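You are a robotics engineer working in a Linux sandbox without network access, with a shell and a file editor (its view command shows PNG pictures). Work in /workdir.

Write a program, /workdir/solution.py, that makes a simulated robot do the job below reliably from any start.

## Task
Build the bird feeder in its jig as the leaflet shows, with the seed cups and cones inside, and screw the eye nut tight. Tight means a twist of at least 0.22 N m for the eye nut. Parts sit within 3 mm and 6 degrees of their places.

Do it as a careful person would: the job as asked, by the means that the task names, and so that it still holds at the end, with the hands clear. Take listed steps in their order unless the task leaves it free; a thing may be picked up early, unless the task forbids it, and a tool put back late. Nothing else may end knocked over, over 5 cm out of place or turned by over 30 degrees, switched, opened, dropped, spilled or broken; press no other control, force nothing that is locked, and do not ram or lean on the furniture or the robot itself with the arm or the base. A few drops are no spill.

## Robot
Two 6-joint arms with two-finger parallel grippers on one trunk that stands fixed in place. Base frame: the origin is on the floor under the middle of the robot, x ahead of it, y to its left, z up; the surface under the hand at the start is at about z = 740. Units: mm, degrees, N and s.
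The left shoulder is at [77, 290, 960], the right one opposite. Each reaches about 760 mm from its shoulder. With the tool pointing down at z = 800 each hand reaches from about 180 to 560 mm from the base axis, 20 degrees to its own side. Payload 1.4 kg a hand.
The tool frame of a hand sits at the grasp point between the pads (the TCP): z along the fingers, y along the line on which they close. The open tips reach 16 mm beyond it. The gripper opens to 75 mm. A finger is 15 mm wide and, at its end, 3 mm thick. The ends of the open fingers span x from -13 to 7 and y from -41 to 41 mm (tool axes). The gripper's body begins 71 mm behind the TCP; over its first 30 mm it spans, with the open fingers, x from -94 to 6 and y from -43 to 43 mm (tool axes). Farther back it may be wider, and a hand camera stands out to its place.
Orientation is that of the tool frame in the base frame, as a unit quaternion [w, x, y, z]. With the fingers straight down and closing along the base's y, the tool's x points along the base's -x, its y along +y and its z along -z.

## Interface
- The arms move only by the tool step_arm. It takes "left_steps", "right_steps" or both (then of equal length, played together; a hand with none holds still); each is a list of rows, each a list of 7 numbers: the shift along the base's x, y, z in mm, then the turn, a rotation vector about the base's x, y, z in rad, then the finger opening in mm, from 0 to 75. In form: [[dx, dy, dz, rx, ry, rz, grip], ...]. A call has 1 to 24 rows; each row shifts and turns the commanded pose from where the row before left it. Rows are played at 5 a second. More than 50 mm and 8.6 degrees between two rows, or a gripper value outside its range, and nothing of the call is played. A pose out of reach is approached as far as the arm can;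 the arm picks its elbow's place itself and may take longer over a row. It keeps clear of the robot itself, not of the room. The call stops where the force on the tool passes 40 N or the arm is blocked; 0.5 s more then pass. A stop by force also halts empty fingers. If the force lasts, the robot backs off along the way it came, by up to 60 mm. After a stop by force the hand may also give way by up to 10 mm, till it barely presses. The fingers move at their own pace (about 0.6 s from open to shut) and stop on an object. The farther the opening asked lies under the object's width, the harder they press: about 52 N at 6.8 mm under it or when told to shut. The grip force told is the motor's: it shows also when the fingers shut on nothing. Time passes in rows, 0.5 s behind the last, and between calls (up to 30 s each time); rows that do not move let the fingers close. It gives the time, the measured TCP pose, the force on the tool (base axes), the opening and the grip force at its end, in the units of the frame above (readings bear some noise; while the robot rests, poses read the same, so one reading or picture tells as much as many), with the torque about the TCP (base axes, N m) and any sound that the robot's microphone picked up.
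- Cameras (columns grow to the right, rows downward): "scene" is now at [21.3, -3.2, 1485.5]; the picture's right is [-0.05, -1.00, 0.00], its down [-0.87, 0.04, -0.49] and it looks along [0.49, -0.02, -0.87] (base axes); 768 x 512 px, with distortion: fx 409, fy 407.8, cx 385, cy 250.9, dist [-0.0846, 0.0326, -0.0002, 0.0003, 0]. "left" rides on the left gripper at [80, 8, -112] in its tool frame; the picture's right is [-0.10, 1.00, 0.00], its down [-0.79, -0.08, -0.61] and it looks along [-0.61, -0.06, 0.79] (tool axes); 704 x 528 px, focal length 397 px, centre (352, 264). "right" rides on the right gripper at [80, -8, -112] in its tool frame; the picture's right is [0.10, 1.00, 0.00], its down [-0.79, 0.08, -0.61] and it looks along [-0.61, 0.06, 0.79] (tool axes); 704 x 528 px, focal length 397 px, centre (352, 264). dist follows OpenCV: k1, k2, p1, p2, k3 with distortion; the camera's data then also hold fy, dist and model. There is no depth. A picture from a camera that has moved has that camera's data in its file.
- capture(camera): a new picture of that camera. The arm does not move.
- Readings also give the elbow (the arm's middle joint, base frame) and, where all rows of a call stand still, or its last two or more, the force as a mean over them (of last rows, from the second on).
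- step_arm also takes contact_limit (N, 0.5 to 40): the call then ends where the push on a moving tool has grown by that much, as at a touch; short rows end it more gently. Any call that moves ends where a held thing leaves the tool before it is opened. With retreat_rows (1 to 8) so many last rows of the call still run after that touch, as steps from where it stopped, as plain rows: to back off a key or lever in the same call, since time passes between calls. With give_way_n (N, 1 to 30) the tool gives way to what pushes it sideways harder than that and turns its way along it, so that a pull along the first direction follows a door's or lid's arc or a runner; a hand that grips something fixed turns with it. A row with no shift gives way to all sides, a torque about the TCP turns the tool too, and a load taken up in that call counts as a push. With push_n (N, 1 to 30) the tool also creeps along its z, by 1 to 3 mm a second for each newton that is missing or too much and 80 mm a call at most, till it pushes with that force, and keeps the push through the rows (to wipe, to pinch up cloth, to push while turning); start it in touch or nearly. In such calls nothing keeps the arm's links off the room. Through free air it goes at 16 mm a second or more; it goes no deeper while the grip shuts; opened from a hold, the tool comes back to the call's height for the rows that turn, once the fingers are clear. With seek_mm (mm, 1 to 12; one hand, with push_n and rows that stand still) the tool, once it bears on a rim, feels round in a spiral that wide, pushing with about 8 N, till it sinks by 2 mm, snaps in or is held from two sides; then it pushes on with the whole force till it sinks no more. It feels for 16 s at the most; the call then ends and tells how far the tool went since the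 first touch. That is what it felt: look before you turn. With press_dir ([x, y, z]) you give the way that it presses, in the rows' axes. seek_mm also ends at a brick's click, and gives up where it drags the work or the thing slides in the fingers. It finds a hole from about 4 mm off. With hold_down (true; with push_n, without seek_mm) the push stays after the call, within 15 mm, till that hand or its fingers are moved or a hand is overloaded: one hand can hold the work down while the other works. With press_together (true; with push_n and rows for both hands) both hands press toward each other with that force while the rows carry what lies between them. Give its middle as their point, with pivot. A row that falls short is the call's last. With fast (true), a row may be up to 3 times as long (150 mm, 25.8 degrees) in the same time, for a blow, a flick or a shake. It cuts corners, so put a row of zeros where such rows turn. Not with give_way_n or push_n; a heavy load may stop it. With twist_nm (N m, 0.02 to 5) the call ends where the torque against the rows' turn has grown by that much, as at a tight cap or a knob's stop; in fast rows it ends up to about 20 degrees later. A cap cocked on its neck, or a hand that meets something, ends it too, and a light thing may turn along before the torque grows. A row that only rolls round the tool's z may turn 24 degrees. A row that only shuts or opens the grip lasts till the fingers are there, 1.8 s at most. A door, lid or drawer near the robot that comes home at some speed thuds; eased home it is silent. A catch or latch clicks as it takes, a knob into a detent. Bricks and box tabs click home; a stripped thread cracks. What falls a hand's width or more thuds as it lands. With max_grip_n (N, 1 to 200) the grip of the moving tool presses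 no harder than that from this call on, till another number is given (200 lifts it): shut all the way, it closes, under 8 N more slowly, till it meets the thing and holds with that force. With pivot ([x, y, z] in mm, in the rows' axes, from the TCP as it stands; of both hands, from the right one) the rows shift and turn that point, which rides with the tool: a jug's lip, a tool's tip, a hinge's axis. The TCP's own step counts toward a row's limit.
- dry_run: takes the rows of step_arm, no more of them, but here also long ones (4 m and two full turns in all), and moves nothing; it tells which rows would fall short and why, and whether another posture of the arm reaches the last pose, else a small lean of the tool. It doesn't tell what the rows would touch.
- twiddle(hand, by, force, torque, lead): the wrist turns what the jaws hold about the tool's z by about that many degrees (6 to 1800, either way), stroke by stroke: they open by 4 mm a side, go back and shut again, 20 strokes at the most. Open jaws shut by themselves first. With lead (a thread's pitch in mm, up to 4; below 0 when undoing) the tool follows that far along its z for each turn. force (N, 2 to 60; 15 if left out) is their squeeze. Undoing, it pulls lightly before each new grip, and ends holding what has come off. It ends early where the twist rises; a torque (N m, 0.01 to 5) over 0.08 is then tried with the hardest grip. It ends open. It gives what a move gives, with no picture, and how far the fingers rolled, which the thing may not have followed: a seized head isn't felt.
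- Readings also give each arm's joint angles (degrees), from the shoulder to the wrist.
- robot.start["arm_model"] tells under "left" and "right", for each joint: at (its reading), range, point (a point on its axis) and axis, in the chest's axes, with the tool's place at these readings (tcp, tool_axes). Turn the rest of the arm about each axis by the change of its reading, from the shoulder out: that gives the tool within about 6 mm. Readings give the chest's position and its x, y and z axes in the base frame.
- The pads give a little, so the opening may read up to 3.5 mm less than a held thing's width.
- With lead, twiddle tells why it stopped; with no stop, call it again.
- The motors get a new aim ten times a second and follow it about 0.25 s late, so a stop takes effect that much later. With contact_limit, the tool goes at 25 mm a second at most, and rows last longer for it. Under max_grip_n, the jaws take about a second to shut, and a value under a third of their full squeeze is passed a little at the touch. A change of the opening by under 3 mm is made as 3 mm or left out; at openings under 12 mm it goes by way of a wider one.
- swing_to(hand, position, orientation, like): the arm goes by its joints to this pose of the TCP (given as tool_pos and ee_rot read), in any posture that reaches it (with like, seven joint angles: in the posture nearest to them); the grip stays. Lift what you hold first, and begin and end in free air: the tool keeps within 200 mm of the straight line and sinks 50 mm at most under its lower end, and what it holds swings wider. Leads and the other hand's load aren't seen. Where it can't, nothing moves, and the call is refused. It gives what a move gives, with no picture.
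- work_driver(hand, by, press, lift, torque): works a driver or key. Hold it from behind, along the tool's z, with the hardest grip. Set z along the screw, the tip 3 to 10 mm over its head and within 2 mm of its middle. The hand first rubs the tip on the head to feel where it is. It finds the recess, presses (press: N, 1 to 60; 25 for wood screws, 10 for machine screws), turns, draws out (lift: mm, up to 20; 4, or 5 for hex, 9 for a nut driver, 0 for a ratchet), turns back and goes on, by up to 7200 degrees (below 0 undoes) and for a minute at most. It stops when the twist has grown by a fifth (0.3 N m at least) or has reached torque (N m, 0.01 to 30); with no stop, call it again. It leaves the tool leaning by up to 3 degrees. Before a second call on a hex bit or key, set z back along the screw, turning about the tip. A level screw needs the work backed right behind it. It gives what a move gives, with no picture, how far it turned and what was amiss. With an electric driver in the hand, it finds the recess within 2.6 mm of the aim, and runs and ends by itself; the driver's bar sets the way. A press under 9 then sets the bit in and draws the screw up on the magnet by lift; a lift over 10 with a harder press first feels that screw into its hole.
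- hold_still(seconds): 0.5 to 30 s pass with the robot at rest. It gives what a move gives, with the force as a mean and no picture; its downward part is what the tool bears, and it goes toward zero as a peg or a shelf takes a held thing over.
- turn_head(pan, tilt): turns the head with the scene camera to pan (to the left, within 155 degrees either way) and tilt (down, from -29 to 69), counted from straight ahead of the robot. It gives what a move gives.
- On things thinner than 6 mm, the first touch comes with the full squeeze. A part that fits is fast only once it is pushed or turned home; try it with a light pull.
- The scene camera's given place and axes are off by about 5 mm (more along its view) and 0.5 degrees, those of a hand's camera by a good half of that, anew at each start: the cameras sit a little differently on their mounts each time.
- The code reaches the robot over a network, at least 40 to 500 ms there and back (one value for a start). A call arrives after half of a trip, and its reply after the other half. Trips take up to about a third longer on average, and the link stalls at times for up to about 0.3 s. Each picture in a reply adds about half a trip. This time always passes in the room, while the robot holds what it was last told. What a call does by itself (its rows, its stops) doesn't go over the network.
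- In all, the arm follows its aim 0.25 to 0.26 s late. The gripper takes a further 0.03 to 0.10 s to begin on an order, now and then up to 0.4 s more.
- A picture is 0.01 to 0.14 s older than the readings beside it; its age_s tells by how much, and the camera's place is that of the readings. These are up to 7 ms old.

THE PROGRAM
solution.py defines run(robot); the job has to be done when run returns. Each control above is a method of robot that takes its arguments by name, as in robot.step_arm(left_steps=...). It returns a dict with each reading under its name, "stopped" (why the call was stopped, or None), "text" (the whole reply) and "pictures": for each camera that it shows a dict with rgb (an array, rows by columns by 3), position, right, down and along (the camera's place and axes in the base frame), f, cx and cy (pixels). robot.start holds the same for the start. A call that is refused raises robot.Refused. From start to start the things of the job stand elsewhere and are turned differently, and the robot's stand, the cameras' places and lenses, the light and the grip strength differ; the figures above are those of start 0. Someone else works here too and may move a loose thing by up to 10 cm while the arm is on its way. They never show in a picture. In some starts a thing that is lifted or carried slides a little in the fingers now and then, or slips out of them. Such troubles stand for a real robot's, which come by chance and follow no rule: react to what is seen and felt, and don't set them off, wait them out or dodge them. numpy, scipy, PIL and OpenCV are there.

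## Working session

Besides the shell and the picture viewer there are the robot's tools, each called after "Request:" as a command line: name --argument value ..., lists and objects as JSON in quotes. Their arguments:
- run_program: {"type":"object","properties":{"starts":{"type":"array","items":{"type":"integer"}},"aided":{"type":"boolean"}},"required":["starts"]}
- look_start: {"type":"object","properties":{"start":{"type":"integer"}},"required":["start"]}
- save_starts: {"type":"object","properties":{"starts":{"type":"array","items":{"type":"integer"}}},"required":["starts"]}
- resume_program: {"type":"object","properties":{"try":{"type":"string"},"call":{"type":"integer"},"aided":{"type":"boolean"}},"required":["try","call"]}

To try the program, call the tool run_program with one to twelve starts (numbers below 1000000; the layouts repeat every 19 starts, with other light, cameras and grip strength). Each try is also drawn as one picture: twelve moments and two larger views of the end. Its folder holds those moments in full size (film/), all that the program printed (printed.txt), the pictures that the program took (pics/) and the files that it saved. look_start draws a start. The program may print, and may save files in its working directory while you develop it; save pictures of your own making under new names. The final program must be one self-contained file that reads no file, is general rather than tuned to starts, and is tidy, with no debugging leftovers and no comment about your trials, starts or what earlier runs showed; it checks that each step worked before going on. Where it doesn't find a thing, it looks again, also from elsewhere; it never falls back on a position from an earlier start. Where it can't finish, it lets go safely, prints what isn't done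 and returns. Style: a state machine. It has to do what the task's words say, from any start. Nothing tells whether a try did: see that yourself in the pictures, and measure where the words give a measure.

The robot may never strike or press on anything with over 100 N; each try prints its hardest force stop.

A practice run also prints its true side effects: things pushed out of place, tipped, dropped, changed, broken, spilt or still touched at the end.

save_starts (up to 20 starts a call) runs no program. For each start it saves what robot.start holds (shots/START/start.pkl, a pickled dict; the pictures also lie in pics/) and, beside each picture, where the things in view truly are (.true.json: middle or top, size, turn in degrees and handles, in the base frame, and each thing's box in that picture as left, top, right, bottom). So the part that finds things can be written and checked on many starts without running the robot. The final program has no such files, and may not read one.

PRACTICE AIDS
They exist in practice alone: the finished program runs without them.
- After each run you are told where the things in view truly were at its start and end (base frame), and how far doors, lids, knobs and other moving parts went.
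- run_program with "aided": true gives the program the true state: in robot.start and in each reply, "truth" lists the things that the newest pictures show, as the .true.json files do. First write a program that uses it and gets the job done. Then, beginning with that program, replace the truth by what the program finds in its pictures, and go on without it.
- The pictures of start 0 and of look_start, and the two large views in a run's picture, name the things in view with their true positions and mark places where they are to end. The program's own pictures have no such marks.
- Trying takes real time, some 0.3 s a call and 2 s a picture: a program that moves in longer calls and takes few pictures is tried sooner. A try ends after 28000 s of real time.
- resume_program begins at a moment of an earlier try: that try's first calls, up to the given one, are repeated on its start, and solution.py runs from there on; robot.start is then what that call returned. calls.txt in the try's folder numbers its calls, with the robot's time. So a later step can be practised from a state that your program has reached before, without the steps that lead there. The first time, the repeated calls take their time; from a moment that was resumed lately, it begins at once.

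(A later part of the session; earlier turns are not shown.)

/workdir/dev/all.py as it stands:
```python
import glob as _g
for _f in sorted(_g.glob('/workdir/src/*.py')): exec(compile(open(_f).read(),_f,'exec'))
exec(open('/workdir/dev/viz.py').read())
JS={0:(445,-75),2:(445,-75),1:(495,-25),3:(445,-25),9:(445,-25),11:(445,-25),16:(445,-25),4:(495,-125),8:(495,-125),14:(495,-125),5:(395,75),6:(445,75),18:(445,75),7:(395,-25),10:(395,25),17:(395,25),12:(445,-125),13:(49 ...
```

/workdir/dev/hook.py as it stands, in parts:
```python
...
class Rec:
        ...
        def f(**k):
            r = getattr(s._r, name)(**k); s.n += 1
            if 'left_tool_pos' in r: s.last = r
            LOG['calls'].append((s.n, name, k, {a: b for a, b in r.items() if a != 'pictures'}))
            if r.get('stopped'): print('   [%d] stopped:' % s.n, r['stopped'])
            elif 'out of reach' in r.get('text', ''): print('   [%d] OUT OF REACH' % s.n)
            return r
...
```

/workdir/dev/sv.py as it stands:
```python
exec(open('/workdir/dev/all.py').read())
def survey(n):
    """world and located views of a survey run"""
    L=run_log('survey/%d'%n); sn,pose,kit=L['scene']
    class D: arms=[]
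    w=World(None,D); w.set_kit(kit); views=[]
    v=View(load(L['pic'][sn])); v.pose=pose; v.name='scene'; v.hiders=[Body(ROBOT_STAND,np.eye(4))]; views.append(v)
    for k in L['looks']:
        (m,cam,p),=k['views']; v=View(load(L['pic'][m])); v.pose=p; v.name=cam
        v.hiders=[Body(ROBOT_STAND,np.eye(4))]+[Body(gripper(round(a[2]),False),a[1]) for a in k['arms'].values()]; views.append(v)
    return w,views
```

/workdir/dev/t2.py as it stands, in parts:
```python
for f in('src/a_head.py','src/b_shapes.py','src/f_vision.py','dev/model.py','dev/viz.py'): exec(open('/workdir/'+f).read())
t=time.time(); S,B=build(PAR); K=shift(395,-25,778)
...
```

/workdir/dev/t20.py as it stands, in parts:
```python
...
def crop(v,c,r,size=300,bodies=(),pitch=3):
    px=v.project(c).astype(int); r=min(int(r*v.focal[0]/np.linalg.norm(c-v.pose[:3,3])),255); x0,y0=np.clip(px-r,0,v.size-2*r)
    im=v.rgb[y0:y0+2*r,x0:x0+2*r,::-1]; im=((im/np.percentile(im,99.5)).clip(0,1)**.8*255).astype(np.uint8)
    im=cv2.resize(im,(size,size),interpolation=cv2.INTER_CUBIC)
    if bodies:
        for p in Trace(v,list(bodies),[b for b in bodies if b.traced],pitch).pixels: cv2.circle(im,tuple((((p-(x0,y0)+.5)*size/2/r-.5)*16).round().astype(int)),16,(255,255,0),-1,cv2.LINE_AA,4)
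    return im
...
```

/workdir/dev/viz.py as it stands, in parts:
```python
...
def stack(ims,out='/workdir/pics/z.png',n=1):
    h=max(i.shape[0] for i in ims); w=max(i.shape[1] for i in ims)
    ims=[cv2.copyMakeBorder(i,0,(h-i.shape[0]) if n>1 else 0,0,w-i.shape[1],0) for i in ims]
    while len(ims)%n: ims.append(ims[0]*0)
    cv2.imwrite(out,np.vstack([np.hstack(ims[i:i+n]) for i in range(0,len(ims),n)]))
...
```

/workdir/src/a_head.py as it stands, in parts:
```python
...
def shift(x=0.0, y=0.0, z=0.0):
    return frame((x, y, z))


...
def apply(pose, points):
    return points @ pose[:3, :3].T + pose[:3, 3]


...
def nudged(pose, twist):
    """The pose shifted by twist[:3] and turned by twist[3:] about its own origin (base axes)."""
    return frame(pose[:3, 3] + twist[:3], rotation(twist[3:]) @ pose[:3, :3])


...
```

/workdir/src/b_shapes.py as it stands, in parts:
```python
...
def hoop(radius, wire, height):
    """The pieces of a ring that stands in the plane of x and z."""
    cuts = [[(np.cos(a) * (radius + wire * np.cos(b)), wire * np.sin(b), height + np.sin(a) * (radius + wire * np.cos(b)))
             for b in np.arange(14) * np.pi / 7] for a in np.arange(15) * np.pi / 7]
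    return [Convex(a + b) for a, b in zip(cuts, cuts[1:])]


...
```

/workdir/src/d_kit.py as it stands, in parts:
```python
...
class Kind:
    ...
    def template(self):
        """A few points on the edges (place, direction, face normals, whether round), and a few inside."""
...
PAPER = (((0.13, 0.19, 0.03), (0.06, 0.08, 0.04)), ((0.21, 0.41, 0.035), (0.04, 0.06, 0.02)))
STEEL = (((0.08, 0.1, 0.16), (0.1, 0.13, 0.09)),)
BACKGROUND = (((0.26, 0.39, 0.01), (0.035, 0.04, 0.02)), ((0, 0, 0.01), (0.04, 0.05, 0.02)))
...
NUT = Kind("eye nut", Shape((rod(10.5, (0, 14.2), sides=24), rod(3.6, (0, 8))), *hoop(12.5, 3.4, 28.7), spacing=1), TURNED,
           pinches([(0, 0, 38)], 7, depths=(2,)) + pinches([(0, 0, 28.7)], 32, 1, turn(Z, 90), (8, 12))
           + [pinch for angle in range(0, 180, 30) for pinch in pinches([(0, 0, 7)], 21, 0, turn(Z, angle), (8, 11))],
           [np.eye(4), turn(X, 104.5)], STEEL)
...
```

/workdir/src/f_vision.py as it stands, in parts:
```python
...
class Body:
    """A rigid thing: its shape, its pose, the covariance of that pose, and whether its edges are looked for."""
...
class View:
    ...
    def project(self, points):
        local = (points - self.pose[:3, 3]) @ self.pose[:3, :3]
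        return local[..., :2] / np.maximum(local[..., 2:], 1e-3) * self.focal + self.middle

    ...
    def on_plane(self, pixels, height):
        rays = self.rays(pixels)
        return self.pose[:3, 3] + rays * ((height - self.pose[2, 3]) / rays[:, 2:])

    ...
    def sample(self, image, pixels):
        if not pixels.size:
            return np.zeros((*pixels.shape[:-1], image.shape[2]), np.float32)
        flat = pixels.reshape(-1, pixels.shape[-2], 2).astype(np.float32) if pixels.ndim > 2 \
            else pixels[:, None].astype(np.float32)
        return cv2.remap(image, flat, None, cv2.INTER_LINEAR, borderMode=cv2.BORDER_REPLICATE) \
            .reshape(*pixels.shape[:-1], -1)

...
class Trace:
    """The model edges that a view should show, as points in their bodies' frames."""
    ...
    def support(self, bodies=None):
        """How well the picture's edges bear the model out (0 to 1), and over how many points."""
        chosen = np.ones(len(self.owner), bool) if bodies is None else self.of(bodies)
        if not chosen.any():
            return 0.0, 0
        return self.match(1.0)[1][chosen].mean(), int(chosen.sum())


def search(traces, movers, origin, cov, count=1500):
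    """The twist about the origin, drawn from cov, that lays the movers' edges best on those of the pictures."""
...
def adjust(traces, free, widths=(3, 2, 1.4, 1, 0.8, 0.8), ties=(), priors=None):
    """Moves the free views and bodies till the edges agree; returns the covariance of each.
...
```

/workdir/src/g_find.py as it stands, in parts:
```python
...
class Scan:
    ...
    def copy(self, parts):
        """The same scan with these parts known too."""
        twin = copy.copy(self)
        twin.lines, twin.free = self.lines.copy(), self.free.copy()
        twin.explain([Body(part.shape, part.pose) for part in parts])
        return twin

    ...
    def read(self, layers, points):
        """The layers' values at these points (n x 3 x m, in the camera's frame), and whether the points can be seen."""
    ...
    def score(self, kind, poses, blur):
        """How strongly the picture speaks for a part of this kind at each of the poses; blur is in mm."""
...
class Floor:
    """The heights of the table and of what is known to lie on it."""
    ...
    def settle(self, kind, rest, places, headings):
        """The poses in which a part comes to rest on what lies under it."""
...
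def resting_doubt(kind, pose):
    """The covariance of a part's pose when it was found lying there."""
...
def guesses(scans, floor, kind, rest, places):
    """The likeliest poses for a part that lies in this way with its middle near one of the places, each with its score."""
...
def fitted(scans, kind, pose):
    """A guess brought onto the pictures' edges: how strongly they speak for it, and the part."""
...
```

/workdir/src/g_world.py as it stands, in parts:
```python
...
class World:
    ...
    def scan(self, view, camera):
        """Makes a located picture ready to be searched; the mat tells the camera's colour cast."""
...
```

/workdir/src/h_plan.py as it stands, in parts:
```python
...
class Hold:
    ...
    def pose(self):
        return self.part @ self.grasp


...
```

View /workdir/pics/z.png

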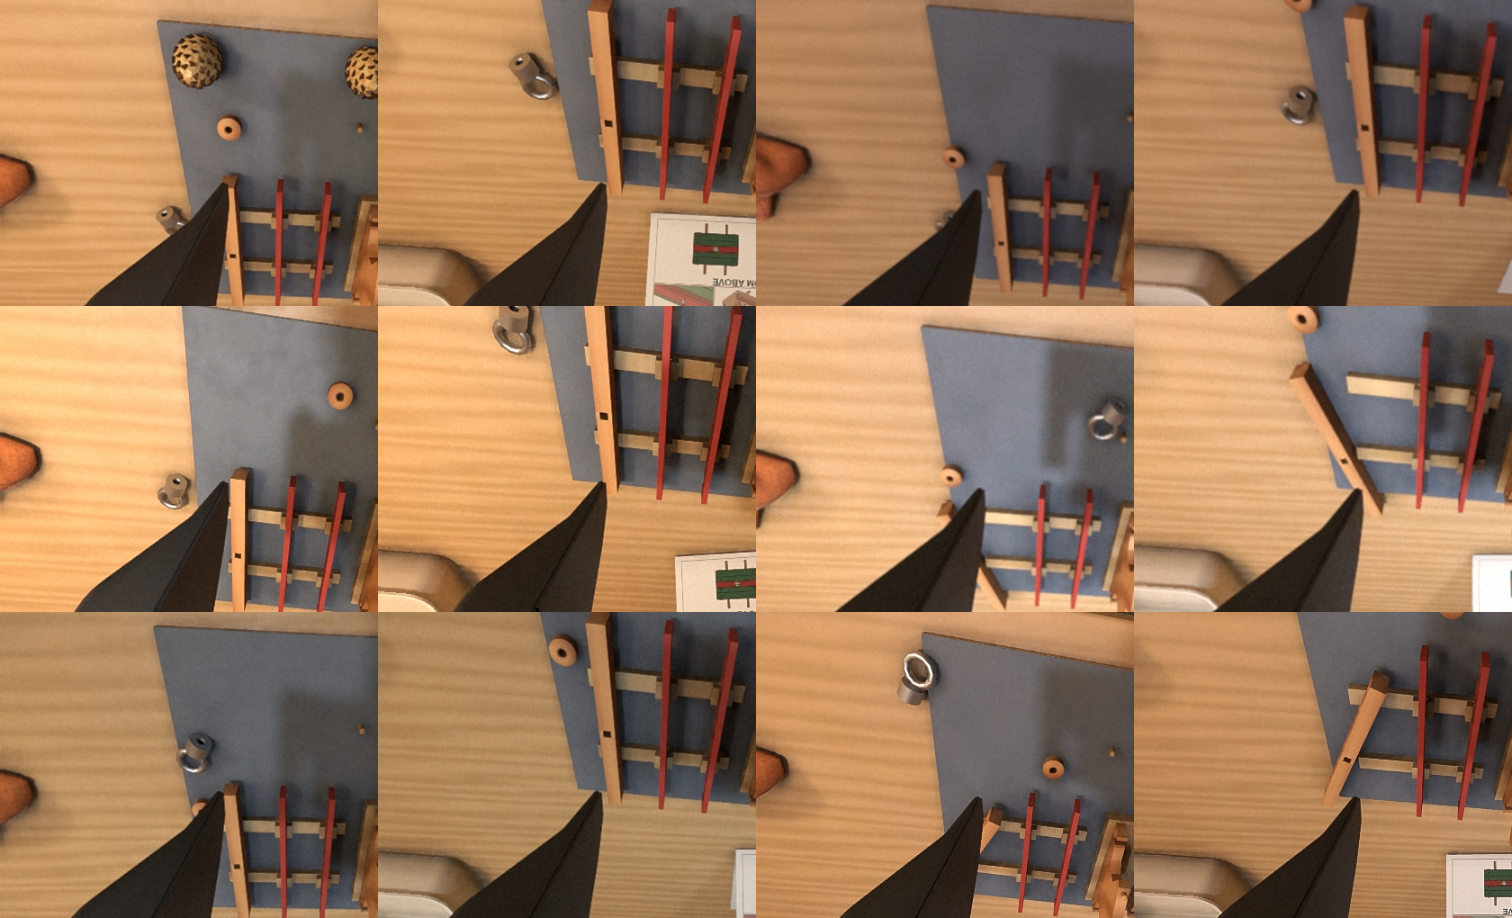

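```bash
cd /workdir && cat > dev/t22.py <<'E'
__name__='x'; exec(open('/workdir/dev/t20.py').read()); exec(open('/workdir/dev/sv.py').read())
def prep(n):
    w,vs=survey(n); scans=[]
    for v in vs:
        for b in v.hiders: b.traced=False
        w.bodies=lambda: w.fixtures+w.solids[:1]+w.parts+v.hiders; scans.append(w.scan(v,v.name).copy(w.parts))
    return w,scans
ims=[]
for n,k,px in ((19,4,(531-378,76)),(21,4,(1298-1134,104)),(24,3,(175,490-306)),(27,3,(1108-756,420-306)),(35,3,(195,752-612)),(32,3,(916-756,678-612))):
    w,scans=prep(n); v=scans[k].view; c=v.on_plane(np.array(px)/.9,750)[0]
    places=c+np.array([[x,y,0] for x in range(-16,17,2) for y in range(-16,17,2)]); fl=Floor(w.kit,w.fixtures+w.parts)
    g=[guesses(scans,fl,NUT,r,places)[0] for r in NUT.rests]
    s,p=fitted(scans,NUT,g[1][1]); pts=apply(p.pose,NUT.template[-1]); F=v.sample(scans[k].features,v.project(pts))
    print(n,c-w.kit[:3,3],[round(x[0],2) for x in g],round(s,2),[round(float(sc.score(NUT,p.pose[None],1.2)[0]),2) for sc in scans],F.mean(0),F.std(0))
    ims.append(crop(v,c,35,250,[Body(p.shape,p.pose)]))
stack(ims,'pics/z.png',6)
E
python3 dev/t22.py
```

```text
19 [  15.13 -432.66  -28.  ] [np.float64(0.67), np.float64(0.66)] 0.48 [0.23, 0.0, 0.0, 0.05, 0.17] [0.17 0.23 0.09] [0.08 0.12 0.06]
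21 [  41.68 -429.77  -28.  ] [np.float64(0.53), np.float64(0.69)] 0.93 [-0.01, 0.0, 0.0, 0.15, 0.3] [0.21 0.27 0.07] [0.06 0.07 0.07]
24 [ -18.39 -431.94  -28.  ] [np.float64(0.67), np.float64(0.9)] 2.1 [0.16, 0.0, 0.0, 0.28, 0.28] [0.23 0.3  0.08] [0.07 0.09 0.08]
27 [-128.74 -246.25  -28.  ] [np.float64(1.08), np.float64(1.24)] 1.16 [0.43, 0.0, 0.0, 0.74, 0.0] [0.09 0.1  0.11] [0.04 0.04 0.05]
35 [ -84.81 -392.37  -28.  ] [np.float64(0.9), np.float64(1.0)] 0.95 [0.33, 0.0, 0.0, 0.61, 0.0] [0.03 0.05 0.12] [0.05 0.06 0.06]
32 [-151.21 -418.45  -28.  ] [np.float64(1.23), np.float64(1.29)] 1.36 [0.22, 0.0, 0.0, 0.84, 0.0] [0.12 0.12 0.09] [0.06 0.07 0.04]
```

View /workdir/pics/z.png

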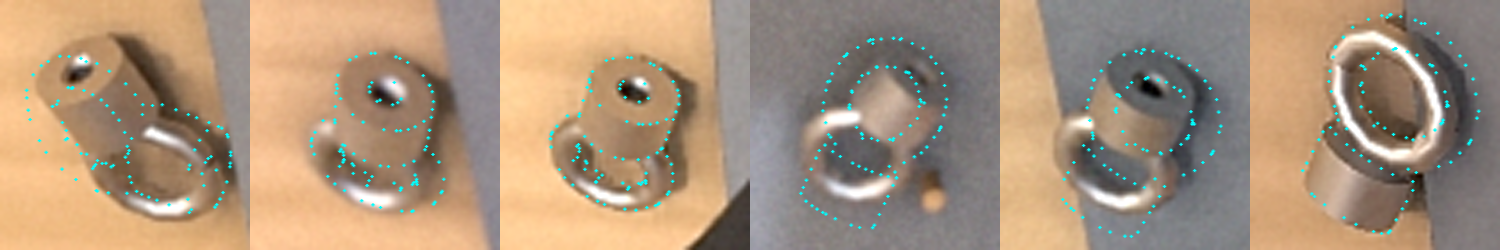

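```bash
cd /workdir && python3 - <<'E'
p='src/b_shapes.py'; s=open(p).read()
s=s.replace("for a in np.arange(15) * np.pi / 7]","for a in np.arange(19) * np.pi / 9]")
open(p,'w').write(s)
p='src/d_kit.py'; s=open(p).read()
s=s.replace("STEEL = (((0.08, 0.1, 0.16), (0.1, 0.13, 0.09)),)","STEEL = (((0.08, 0.1, 0.15), (0.1, 0.12, 0.08)), ((0.19, 0.24, 0.07), (0.05, 0.06, 0.06)))")
open(p,'w').write(s)
E
cat > dev/t23.py <<'E'
exec(open('/workdir/dev/t22.py').read().split('ims=[]\nfor n,k')[0])
ims=[]
for n,k,px in ((19,4,(531-378,76)),(21,4,(1298-1134,104)),(24,3,(175,490-306)),(27,3,(1108-756,420-306)),(35,3,(195,752-612)),(32,3,(916-756,678-612))):
    w,scans=prep(n); v=scans[k].view; c=v.on_plane(np.array(px)/.9,755)[0]; fl=Floor(w.kit,w.fixtures+w.parts); t=time.time(); R=[]
    for ri,rest in enumerate(NUT.rests):
        for hd in range(0,360 if ri else 180,20):
            pose=fl.settle(NUT,rest,c[None],np.radians([hd]))[0]; b=Body(NUT.shape,pose,resting_doubt(NUT,pose))
            tr=[Trace(sc.view,sc.bodies+[b],[b],2) for sc in scans]; ctr=apply(pose,NUT.shape.centre)
            tw=search(tr,[b],ctr,np.diag(np.r_[5,5,1.5,.02,.02,.1]**2),400); b.pose=shift(*ctr)@nudged(np.eye(4),tw)@shift(*-ctr)@pose
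            adjust(tr,[b],(2,1.4,1,1))
            sh,cn=np.array([x.support() for x in tr]).T
            R.append((sh@cn/cn.sum(),sum(sc.score(NUT,b.pose[None],1.2)[0] for sc in scans),ri,hd,b.pose))
    R.sort(key=lambda r:-r[0]); print(n,' '.join('%.2f/%.2f(%d,%d)'%r[:4] for r in R[:6]),round(time.time()-t,1))
    ims.append(crop(v,c,35,250,[Body(NUT.shape,R[0][4])]))
stack(ims,'pics/z.png',6)
E
python3 dev/t23.py
```

```text
19 0.65/1.66(1,100) 0.63/1.65(1,120) 0.45/1.14(1,320) 0.44/1.18(1,80) 0.43/0.81(0,140) 0.43/1.00(1,300) 0.7
21 0.54/0.91(1,60) 0.50/0.78(1,80) 0.47/0.42(0,140) 0.46/0.63(0,120) 0.45/0.79(1,40) 0.45/0.53(0,160) 0.4
24 0.65/1.88(1,60) 0.61/1.74(1,80) 0.46/1.54(1,20) 0.46/1.38(1,40) 0.43/1.49(0,60) 0.43/1.70(1,240) 0.5
27 0.56/1.48(1,60) 0.55/1.59(1,80) 0.43/0.91(0,160) 0.43/1.03(0,100) 0.42/0.81(0,20) 0.40/0.71(1,200) 0.3
35 0.60/1.25(1,60) 0.52/1.18(1,40) 0.52/1.00(1,80) 0.50/1.05(0,60) 0.48/0.77(0,0) 0.46/1.10(0,40) 0.3
32 0.51/0.53(0,0) 0.48/1.61(1,240) 0.48/0.66(0,60) 0.48/0.61(0,40) 0.48/0.53(0,120) 0.47/0.61(0,140) 0.4
```

View /workdir/pics/z.png

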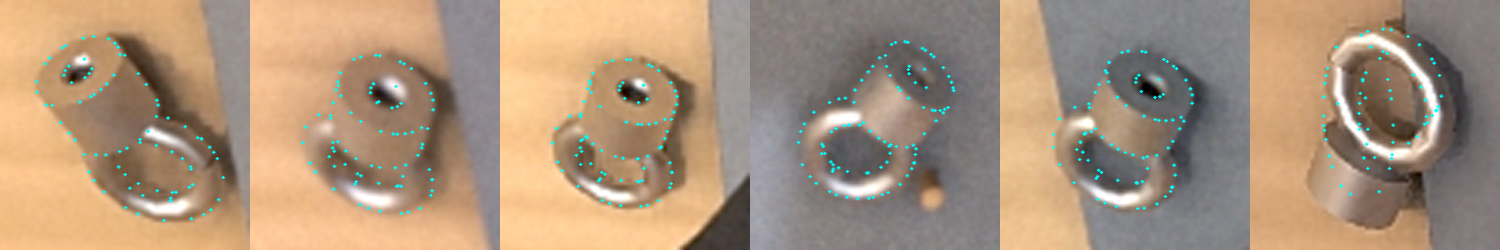

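```bash
cd /workdir; wc -l src/*.py dev/*.py; ls; ls runs | tail -20
```

```text
    91 src/a_head.py
   155 src/b_shapes.py
   107 src/c_arm.py
   167 src/d_kit.py
   157 src/e_drive.py
   243 src/f_vision.py
   205 src/g_find.py
   196 src/g_world.py
   231 src/h_plan.py
    68 src/i_hands.py
     4 dev/all.py
    28 dev/ba.py
    35 dev/base0.py
    23 dev/base1.py
    14 dev/cam.py
    22 dev/fake.py
    41 dev/fitpar.py
    59 dev/hook.py
    11 dev/jl.py
    29 dev/kin.py
    16 dev/ks.py
    48 dev/model.py
    14 dev/mos.py
    36 dev/p1.py
    11 dev/sv.py
    20 dev/t1.py
     8 dev/t10.py
    15 dev/t11.py
     5 dev/t12.py
    13 dev/t13.py
    13 dev/t14.py
    11 dev/t15.py
    50 dev/t16.py
    31 dev/t17.py
    18 dev/t18.py
    17 dev/t19.py
    17 dev/t2.py
    23 dev/t20.py
    51 dev/t21.py
    16 dev/t22.py
    15 dev/t23.py
    12 dev/t3.py
    15 dev/t4.py
    27 dev/t5.py
    24 dev/t6.py
    13 dev/t7.py
    33 dev/t8.py
    11 dev/t9.py
    23 dev/viz.py
    14 dev/x1.py
    30 dev/x2.py
    15 dev/x3.py
    94 dev/x4.py
    23 dev/x5.py
    30 dev/x6.py
    30 dev/xb.py
    17 dev/zoom.py
  2745 total
__pycache__
dev
pics
runs
shots
solution.py
src
start0
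survey
012_start23
012_start24
012_start25
012_start26
012_start27
012_start28
013_start29
013_start30
013_start31
013_start32
013_start33
013_start34
013_start35
013_start36
013_start37
014_start41
015_start41
016_start41
017_start41
017_start45
```

```bash
cd /workdir; cat src/a_head.py src/b_shapes.py src/c_arm.py
```

```text
"""Builds the bird feeder in its jig, step by step as the leaflet shows."""
import copy
import heapq
import itertools
from dataclasses import dataclass
from functools import cached_property, lru_cache

import cv2
import numpy as np
from scipy.sparse.csgraph import dijkstra
from scipy.spatial import ConvexHull, cKDTree
from scipy.spatial.transform import Rotation

HANDS = ("left", "right")
X, Y, Z = np.eye(3)
RNG = np.random.default_rng(1)
SPHERE = Rotation.random(120, random_state=1).apply(Z)


# ---------------------------------------------------------------- poses (4 x 4, mm)

def unit(v):
    return v / np.maximum(np.linalg.norm(v, axis=-1, keepdims=True), 1e-9)


def rotation(vector):
    return cv2.Rodrigues(np.asarray(vector, float))[0]


def rotation_vector(matrix):
    return Rotation.from_matrix(matrix).as_rotvec()


def frame(position=(0, 0, 0), axes=None):
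    pose = np.eye(4)
    pose[:3, 3] = position
    if axes is not None:
        pose[:3, :3] = axes
    return pose


def shift(x=0.0, y=0.0, z=0.0):
    return frame((x, y, z))


def turn(axis, degrees):
    return frame(axes=rotation(axis * np.radians(degrees)))


def inverse(pose):
    return frame(-pose[:3, :3].T @ pose[:3, 3], pose[:3, :3].T)


def apply(pose, points):
    return points @ pose[:3, :3].T + pose[:3, 3]


def moved(pose, offset):
    return frame(pose[:3, 3] + offset, pose[:3, :3])


def nudged(pose, twist):
    """The pose shifted by twist[:3] and turned by twist[3:] about its own origin (base axes)."""
    return frame(pose[:3, 3] + twist[:3], rotation(twist[3:]) @ pose[:3, :3])


def twist_between(start, end):
    return np.r_[end[:3, 3] - start[:3, 3], rotation_vector(end[:3, :3] @ start[:3, :3].T)]


def gap(a, b):
    """Distance (mm) and angle (degrees) between two poses."""
    twist = twist_between(a, b)
    return np.linalg.norm(twist[:3]), np.degrees(np.linalg.norm(twist[3:]))


def spread(mm, degrees):
    """Covariance of a twist."""
    return np.diag(np.r_[np.ones(3) * mm, np.radians(np.ones(3) * degrees)] ** 2)


def skew(v):
    return np.array([[0, -v[2], v[1]], [v[2], 0, -v[0]], [-v[1], v[0], 0]])


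def lever(offset):
    """Maps a twist about one point to the same motion about a point that far off."""
    matrix = np.eye(6)
    matrix[:3, 3:] = -skew(offset)
    return matrix


# ---------------------------------------------------------------- solids

class Convex:
    """The convex hull of some points, with its face planes and edges."""

    def __init__(self, points):
        hull = ConvexHull(np.asarray(points, float))
        self.corners = hull.points[hull.vertices]
        planes = np.unique(hull.equations.round(6), axis=0)
        self.normals, self.offsets = planes[:, :3], planes[:, 3]
        self.centre = (self.corners.min(0) + self.corners.max(0)) / 2
        self.radius = np.linalg.norm(self.corners - self.centre, axis=1).max()
        self.triangles = hull.points[hull.simplices]
        self.edges = []
        for i, neighbours in enumerate(hull.neighbors):
            for k, j in enumerate(neighbours):
                first, second = hull.equations[i, :3], hull.equations[j, :3]
                if j > i and first @ second < 0.9999:
                    self.edges.append((*np.delete(self.triangles[i], k, 0), first, second))

    def distance(self, points):
        return (self.normals @ points.T + self.offsets[:, None]).max(0)

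    def span(self, origin, rays):
        """Where the rays enter and leave."""
        slope = rays @ self.normals.T + 1e-12
        reach = -(self.normals @ origin + self.offsets) / slope
        return np.where(slope < 0, reach, -np.inf).max(1), np.where(slope > 0, reach, np.inf).min(1)


def box(xs, ys, zs):
    return Convex(list(itertools.product(xs, ys, zs)))


def slab(outline, half):
    """An outline in x and z, with a thickness along y."""
    return Convex([(x, y, z) for x, z in outline for y in (-half, half)])


def lathe(profile, pose=np.eye(4), sides=24):
    """A solid of revolution about z, from (radius, height) pairs."""
    angles = np.arange(sides) * 2 * np.pi / sides
    return Convex(apply(pose, np.array([(r * np.cos(a), r * np.sin(a), z) for r, z in profile for a in angles])))


def rod(radius, zs, pose=np.eye(4), sides=16):
    return lathe([(radius, z) for z in zs], pose, sides)


def hoop(radius, wire, height):
    """The pieces of a ring that stands in the plane of x and z."""
    cuts = [[(np.cos(a) * (radius + wire * np.cos(b)), wire * np.sin(b), height + np.sin(a) * (radius + wire * np.cos(b)))
             for b in np.arange(14) * np.pi / 7] for a in np.arange(19) * np.pi / 9]
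    return [Convex(a + b) for a, b in zip(cuts, cuts[1:])]


def both(half):
    return -half, half


class Shape:
    """A union of convex pieces, each given as (solid, cuts taken out of it...)."""

    def __init__(self, *pieces, spacing=1.5):
        self.pieces = [piece if isinstance(piece, tuple) else (piece,) for piece in pieces]
        self.corners = np.vstack([piece[0].corners for piece in self.pieces])
        self.centre = (self.corners.min(0) + self.corners.max(0)) / 2
        self.radius = np.linalg.norm(self.corners - self.centre, axis=1).max()
        self.spacing = spacing
        self._outline = self._skin = None

    def distance(self, points):
        nearest = np.full(len(points), np.inf)
        for solid, *cuts in self.pieces:
            distance = solid.distance(points)
            for cut in cuts:
                distance = np.maximum(distance, 1e-4 - cut.distance(points))
            nearest = np.minimum(nearest, distance)
        return nearest

    def cast(self, origin, rays):
        """How far each unit ray goes before it meets the shape."""
        depth = np.full(len(rays), np.inf)
        for solid, *cuts in self.pieces:
            near = rays_near(origin, rays, solid.centre, solid.radius)
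            if not len(near):
                continue
            enter, leave = solid.span(origin, rays[near])
            hit = leave > np.maximum(enter, 0)
            near, enter, leave = near[hit], enter[hit], leave[hit]
            spans = [cut.span(origin, rays[near]) for cut in cuts]
            for start, end in spans * 2:
                enter = np.where((start - 0.01 < enter) & (enter < end), end, enter)
            depth[near] = np.minimum(depth[near], np.where(enter < leave - 0.01, enter, np.inf))
        return depth

    @property
    def outline(self):
        """Points along the edges: place, tangent, way out, two face normals, whether round, length."""
        if self._outline is None:
            rows = []
            for piece in self.pieces:
                for solid in piece:
                    for a, b, first, second in solid.edges:
                        smooth = first @ second > 0.88
                        if smooth and solid is not piece[0]:
                            continue
                        length = np.linalg.norm(b - a)
                        count = int(length / self.spacing + 0.77) or 1
                        rows += [[*(a + (b - a) * (k + 0.5) / count), *((b - a) / length), *first, *second,
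                                  smooth, length / count] for k in range(count)]
            rows = np.array(rows)
            place, tangent, first, second = (rows[:, k:k + 3] for k in (0, 3, 6, 9))
            smooth = rows[:, 12] > 0
            angles = (np.arange(24)[:, None, None] + 0.37) * np.pi / 12
            around = np.cos(angles) * first + np.sin(angles) * np.cross(tangent, first)
            outside = self.distance((place + 0.2 * around).reshape(-1, 3)).reshape(24, -1) > 0
            share = outside.sum(0)
            keep = np.where(smooth, abs(share - 12) <= 3, (share % 24 > 0) & (abs(share - 12) > 1))
            out = unit((around * outside[..., None]).sum(0))
            first, second = (normal * np.sign((normal * out).sum(1, keepdims=True) + 1e-9) for normal in (first, second))
            self._outline = [column[keep] for column in (place, tangent, out, first, second, smooth, rows[:, 13],
                                                         (np.arange(len(rows)) * 0.6180339887) % 1)]
        return self._outline

    @cached_property
    def wire(self):
        """Points along the edges of the uncut pieces, some 15 mm apart."""
        points = np.vstack([np.linspace(a, b, int(np.linalg.norm(b - a) / 15) + 2)
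                            for piece in self.pieces for a, b, *_ in piece[0].edges])
        return np.unique(points.round(3), axis=0)

    @property
    def skin(self):
        """Points all over the surface, a few mm apart."""
        if self._skin is None:
            points = [self.outline[0]]
            for piece in self.pieces:
                for a, b, c in piece[0].triangles:
                    count = int(np.linalg.norm(np.cross(b - a, c - a)) / (4 * self.spacing ** 2))
                    weights = (np.arange(count)[:, None] * (0.7548776662, 0.5698402910) + 0.5) % 1
                    weights = np.where(weights.sum(1, keepdims=True) > 1, 1 - weights, weights)
                    points.append(a + weights @ np.array([b - a, c - a]))
            points = np.vstack(points)
            points = points[abs(self.distance(points)) < 0.1]
            self._skin = points[np.unique((points / (2 * self.spacing)).round(), axis=0, return_index=True)[1]]
        return self._skin


def rays_near(origin, rays, centre, radius):
    offset = centre - origin
    square = offset @ offset - radius ** 2
    return np.arange(len(rays)) if square <= 0 else np.flatnonzero(rays @ offset > np.sqrt(square))



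# ---------------------------------------------------------------- the arms' geometry

UPPER_ARM, FOREARM, FOREARM_BEND, WRIST_LINK = 264.0, 252.24, 13.76, 74.0
TCP_FROM_WRIST = np.array([44.0, 0.0, 166.3])
LOWEST = np.array([-140.0, -80.0, 23.0, -85.0, 8.0, -114.0])
HIGHEST = np.array([165.0, 110.0, 165.0, 85.0, 172.0, 114.0])
SIDE = {"left": -1, "right": 1}
OTHER = {"left": "right", "right": "left"}


def arm_base(hand):
    return np.array([60.0, -300.0 * SIDE[hand], 960.1])


def joint_frames(hand, q):
    """The frame behind each joint, and last that of the tool."""
    side = SIDE[hand]
    steps = (frame(arm_base(hand)) @ turn(Z, side * q[0]),
             shift(20) @ turn(Y, q[1]),
             shift(z=UPPER_ARM) @ turn(Y, q[2] - FOREARM_BEND),
             shift(z=FOREARM) @ turn(Y, q[3] + FOREARM_BEND),
             shift(z=WRIST_LINK) @ turn(X, side * (q[4] - 90)),
             turn(Z, side * q[5]),
             frame(TCP_FROM_WRIST))
    return np.array(list(itertools.accumulate(steps, np.matmul)))


def tool_pose(hand, q):
    return joint_frames(hand, q)[-1]


def jacobian(hand, q):
    """The tool's twist for one degree of each joint."""
    frames = joint_frames(hand, q)
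    axes = frames[range(6), :3, (2, 1, 1, 1, 0, 2)] * np.array([SIDE[hand], 1, 1, 1, SIDE[hand], SIDE[hand]])[:, None]
    return np.vstack([np.cross(axes, frames[6, :3, 3] - frames[:6, :3, 3]).T, axes.T]) * np.pi / 180


def joints_for(hand, poses):
    """The joint angles that give these tool poses; beyond its reach the elbow's angle runs out of range."""
    side, axes = SIDE[hand], poses[..., :3, :3]
    wrist = poses[..., :3, 3] - axes @ TCP_FROM_WRIST - arm_base(hand)
    yaw = np.arctan2(wrist[..., 1], wrist[..., 0])
    cos, sin = np.cos(yaw)[..., None], np.sin(yaw)[..., None]
    ahead, across = cos * axes[..., 0, :] + sin * axes[..., 1, :], cos * axes[..., 1, :] - sin * axes[..., 0, :]
    pitch = np.arctan2(ahead[..., 2], axes[..., 2, 2]) % (2 * np.pi)
    out = np.hypot(wrist[..., 0], wrist[..., 1]) - 20 - WRIST_LINK * np.sin(pitch)
    up = wrist[..., 2] - WRIST_LINK * np.cos(pitch)
    fold = (out ** 2 + up ** 2 - UPPER_ARM ** 2 - FOREARM ** 2) / (2 * UPPER_ARM * FOREARM)
    elbow = np.arccos(fold.clip(-1, 1))
    shoulder = np.arctan2(out, up) - np.arctan2(FOREARM * np.sin(elbow), UPPER_ARM + FOREARM * np.cos(elbow))
    q = np.degrees(np.stack([side * yaw, shoulder, elbow, pitch - shoulder - elbow,
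                             -side * np.arcsin(across[..., 2].clip(-1, 1)),
                             side * np.arctan2(across[..., 0], across[..., 1])], -1))
    q[..., 2] -= 100 * np.maximum(fold - 1, 0)
    return q + (0, 0, FOREARM_BEND, -FOREARM_BEND, 90, 0)


def slack(q):
    """Degrees to the nearest joint limit."""
    return np.minimum(q - LOWEST, HIGHEST - q).min(-1)


def read_pose(reply, hand):
    return frame(reply[hand + "_tool_pos"], Rotation.from_quat(np.roll(reply[hand + "_ee_rot"], -1)).as_matrix())


def picture_pose(picture):
    axes = Rotation.from_matrix(np.array([picture[k] for k in ("right", "down", "along")]).T).as_matrix()
    return frame(picture["position"], axes)


FINGER = ((16.1, -2.7, 5.1, 0.1, 2.6), (14.1, -6.0, 5.6, 0, 3.0), (-2.1, -20.9, 5.7, 0.2, 5.8), (-11.9, -30.0, 5.8, 0.9, 7.6),
          (-26.0, -42.2, 5.8, 1.7, 13.4), (-34.5, -52.9, 5.9, 2.8, 19.5), (-44.2, -66.6, 5.9, 4.6, 28.6))


def finger(sign, opening):
    """The pieces of one finger, from its cross-sections: z, back, front, inner face, outer face."""
    return [Convex([(x, sign * (opening / 2 + y), z) for z, back, front, *faces in pair for x in (back, front) for y in faces])
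            for pair in zip(FINGER, FINGER[1:])]


PALM = [box((-97, 9), both(48), (-104, -68)), box((-94, 6), both(45), (-68, -56)), rod(32, (-200, -104), shift(-44), 10)]
HAND_CAMERA = [box((-20, 66), both(16), (-130, -108)), box((60, 100), both(26), (-138, -98))]


@lru_cache(None)
def gripper(opening, camera=True):
    ends = [box(xs, sign * (opening / 2 + np.array(ys)), zs) for sign in (-1, 1)
            for xs, ys, zs in (((-9.5, 6), (0, 3), (4, 16)), ((-91, 6), (4.6, 30), (-56, -44)))]
    return Shape(*finger(-1, opening), *finger(1, opening), *ends, *PALM, *HAND_CAMERA * camera, spacing=3)


BALLS = ([(1, (0, 0, z), 45) for z in (90, 150, 210)] + [(2, (0, 0, 0), 60)]
         + [(2, (-58 * (1 - k), 0, 14 + 238 * k), 44) for k in np.linspace(0, 1, 7)]
         + [(3, (0, 0, 50), 42), (3, (-55, 0, WRIST_LINK), 42), (4, (0, 0, 0), 40)])
BALL_LINKS, BALL_PLACES, BALL_RADII = (np.array(column) for column in zip(*BALLS))
ROBOT_STAND = Shape(box((-70, 162), both(412), (868, 895)), rod(45, (895, 1560), shift(-40)),
                    *[rod(50, (895, 1010), shift(*arm_base(hand)[:2])) for hand in HANDS])


def ball_centres(hand, q):
    """The middles of the balls that stand for the arm's links."""
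    frames = joint_frames(hand, q)[BALL_LINKS]
    return np.einsum("nij,nj->ni", frames[:, :3, :3], BALL_PLACES) + frames[:, :3, 3]
```

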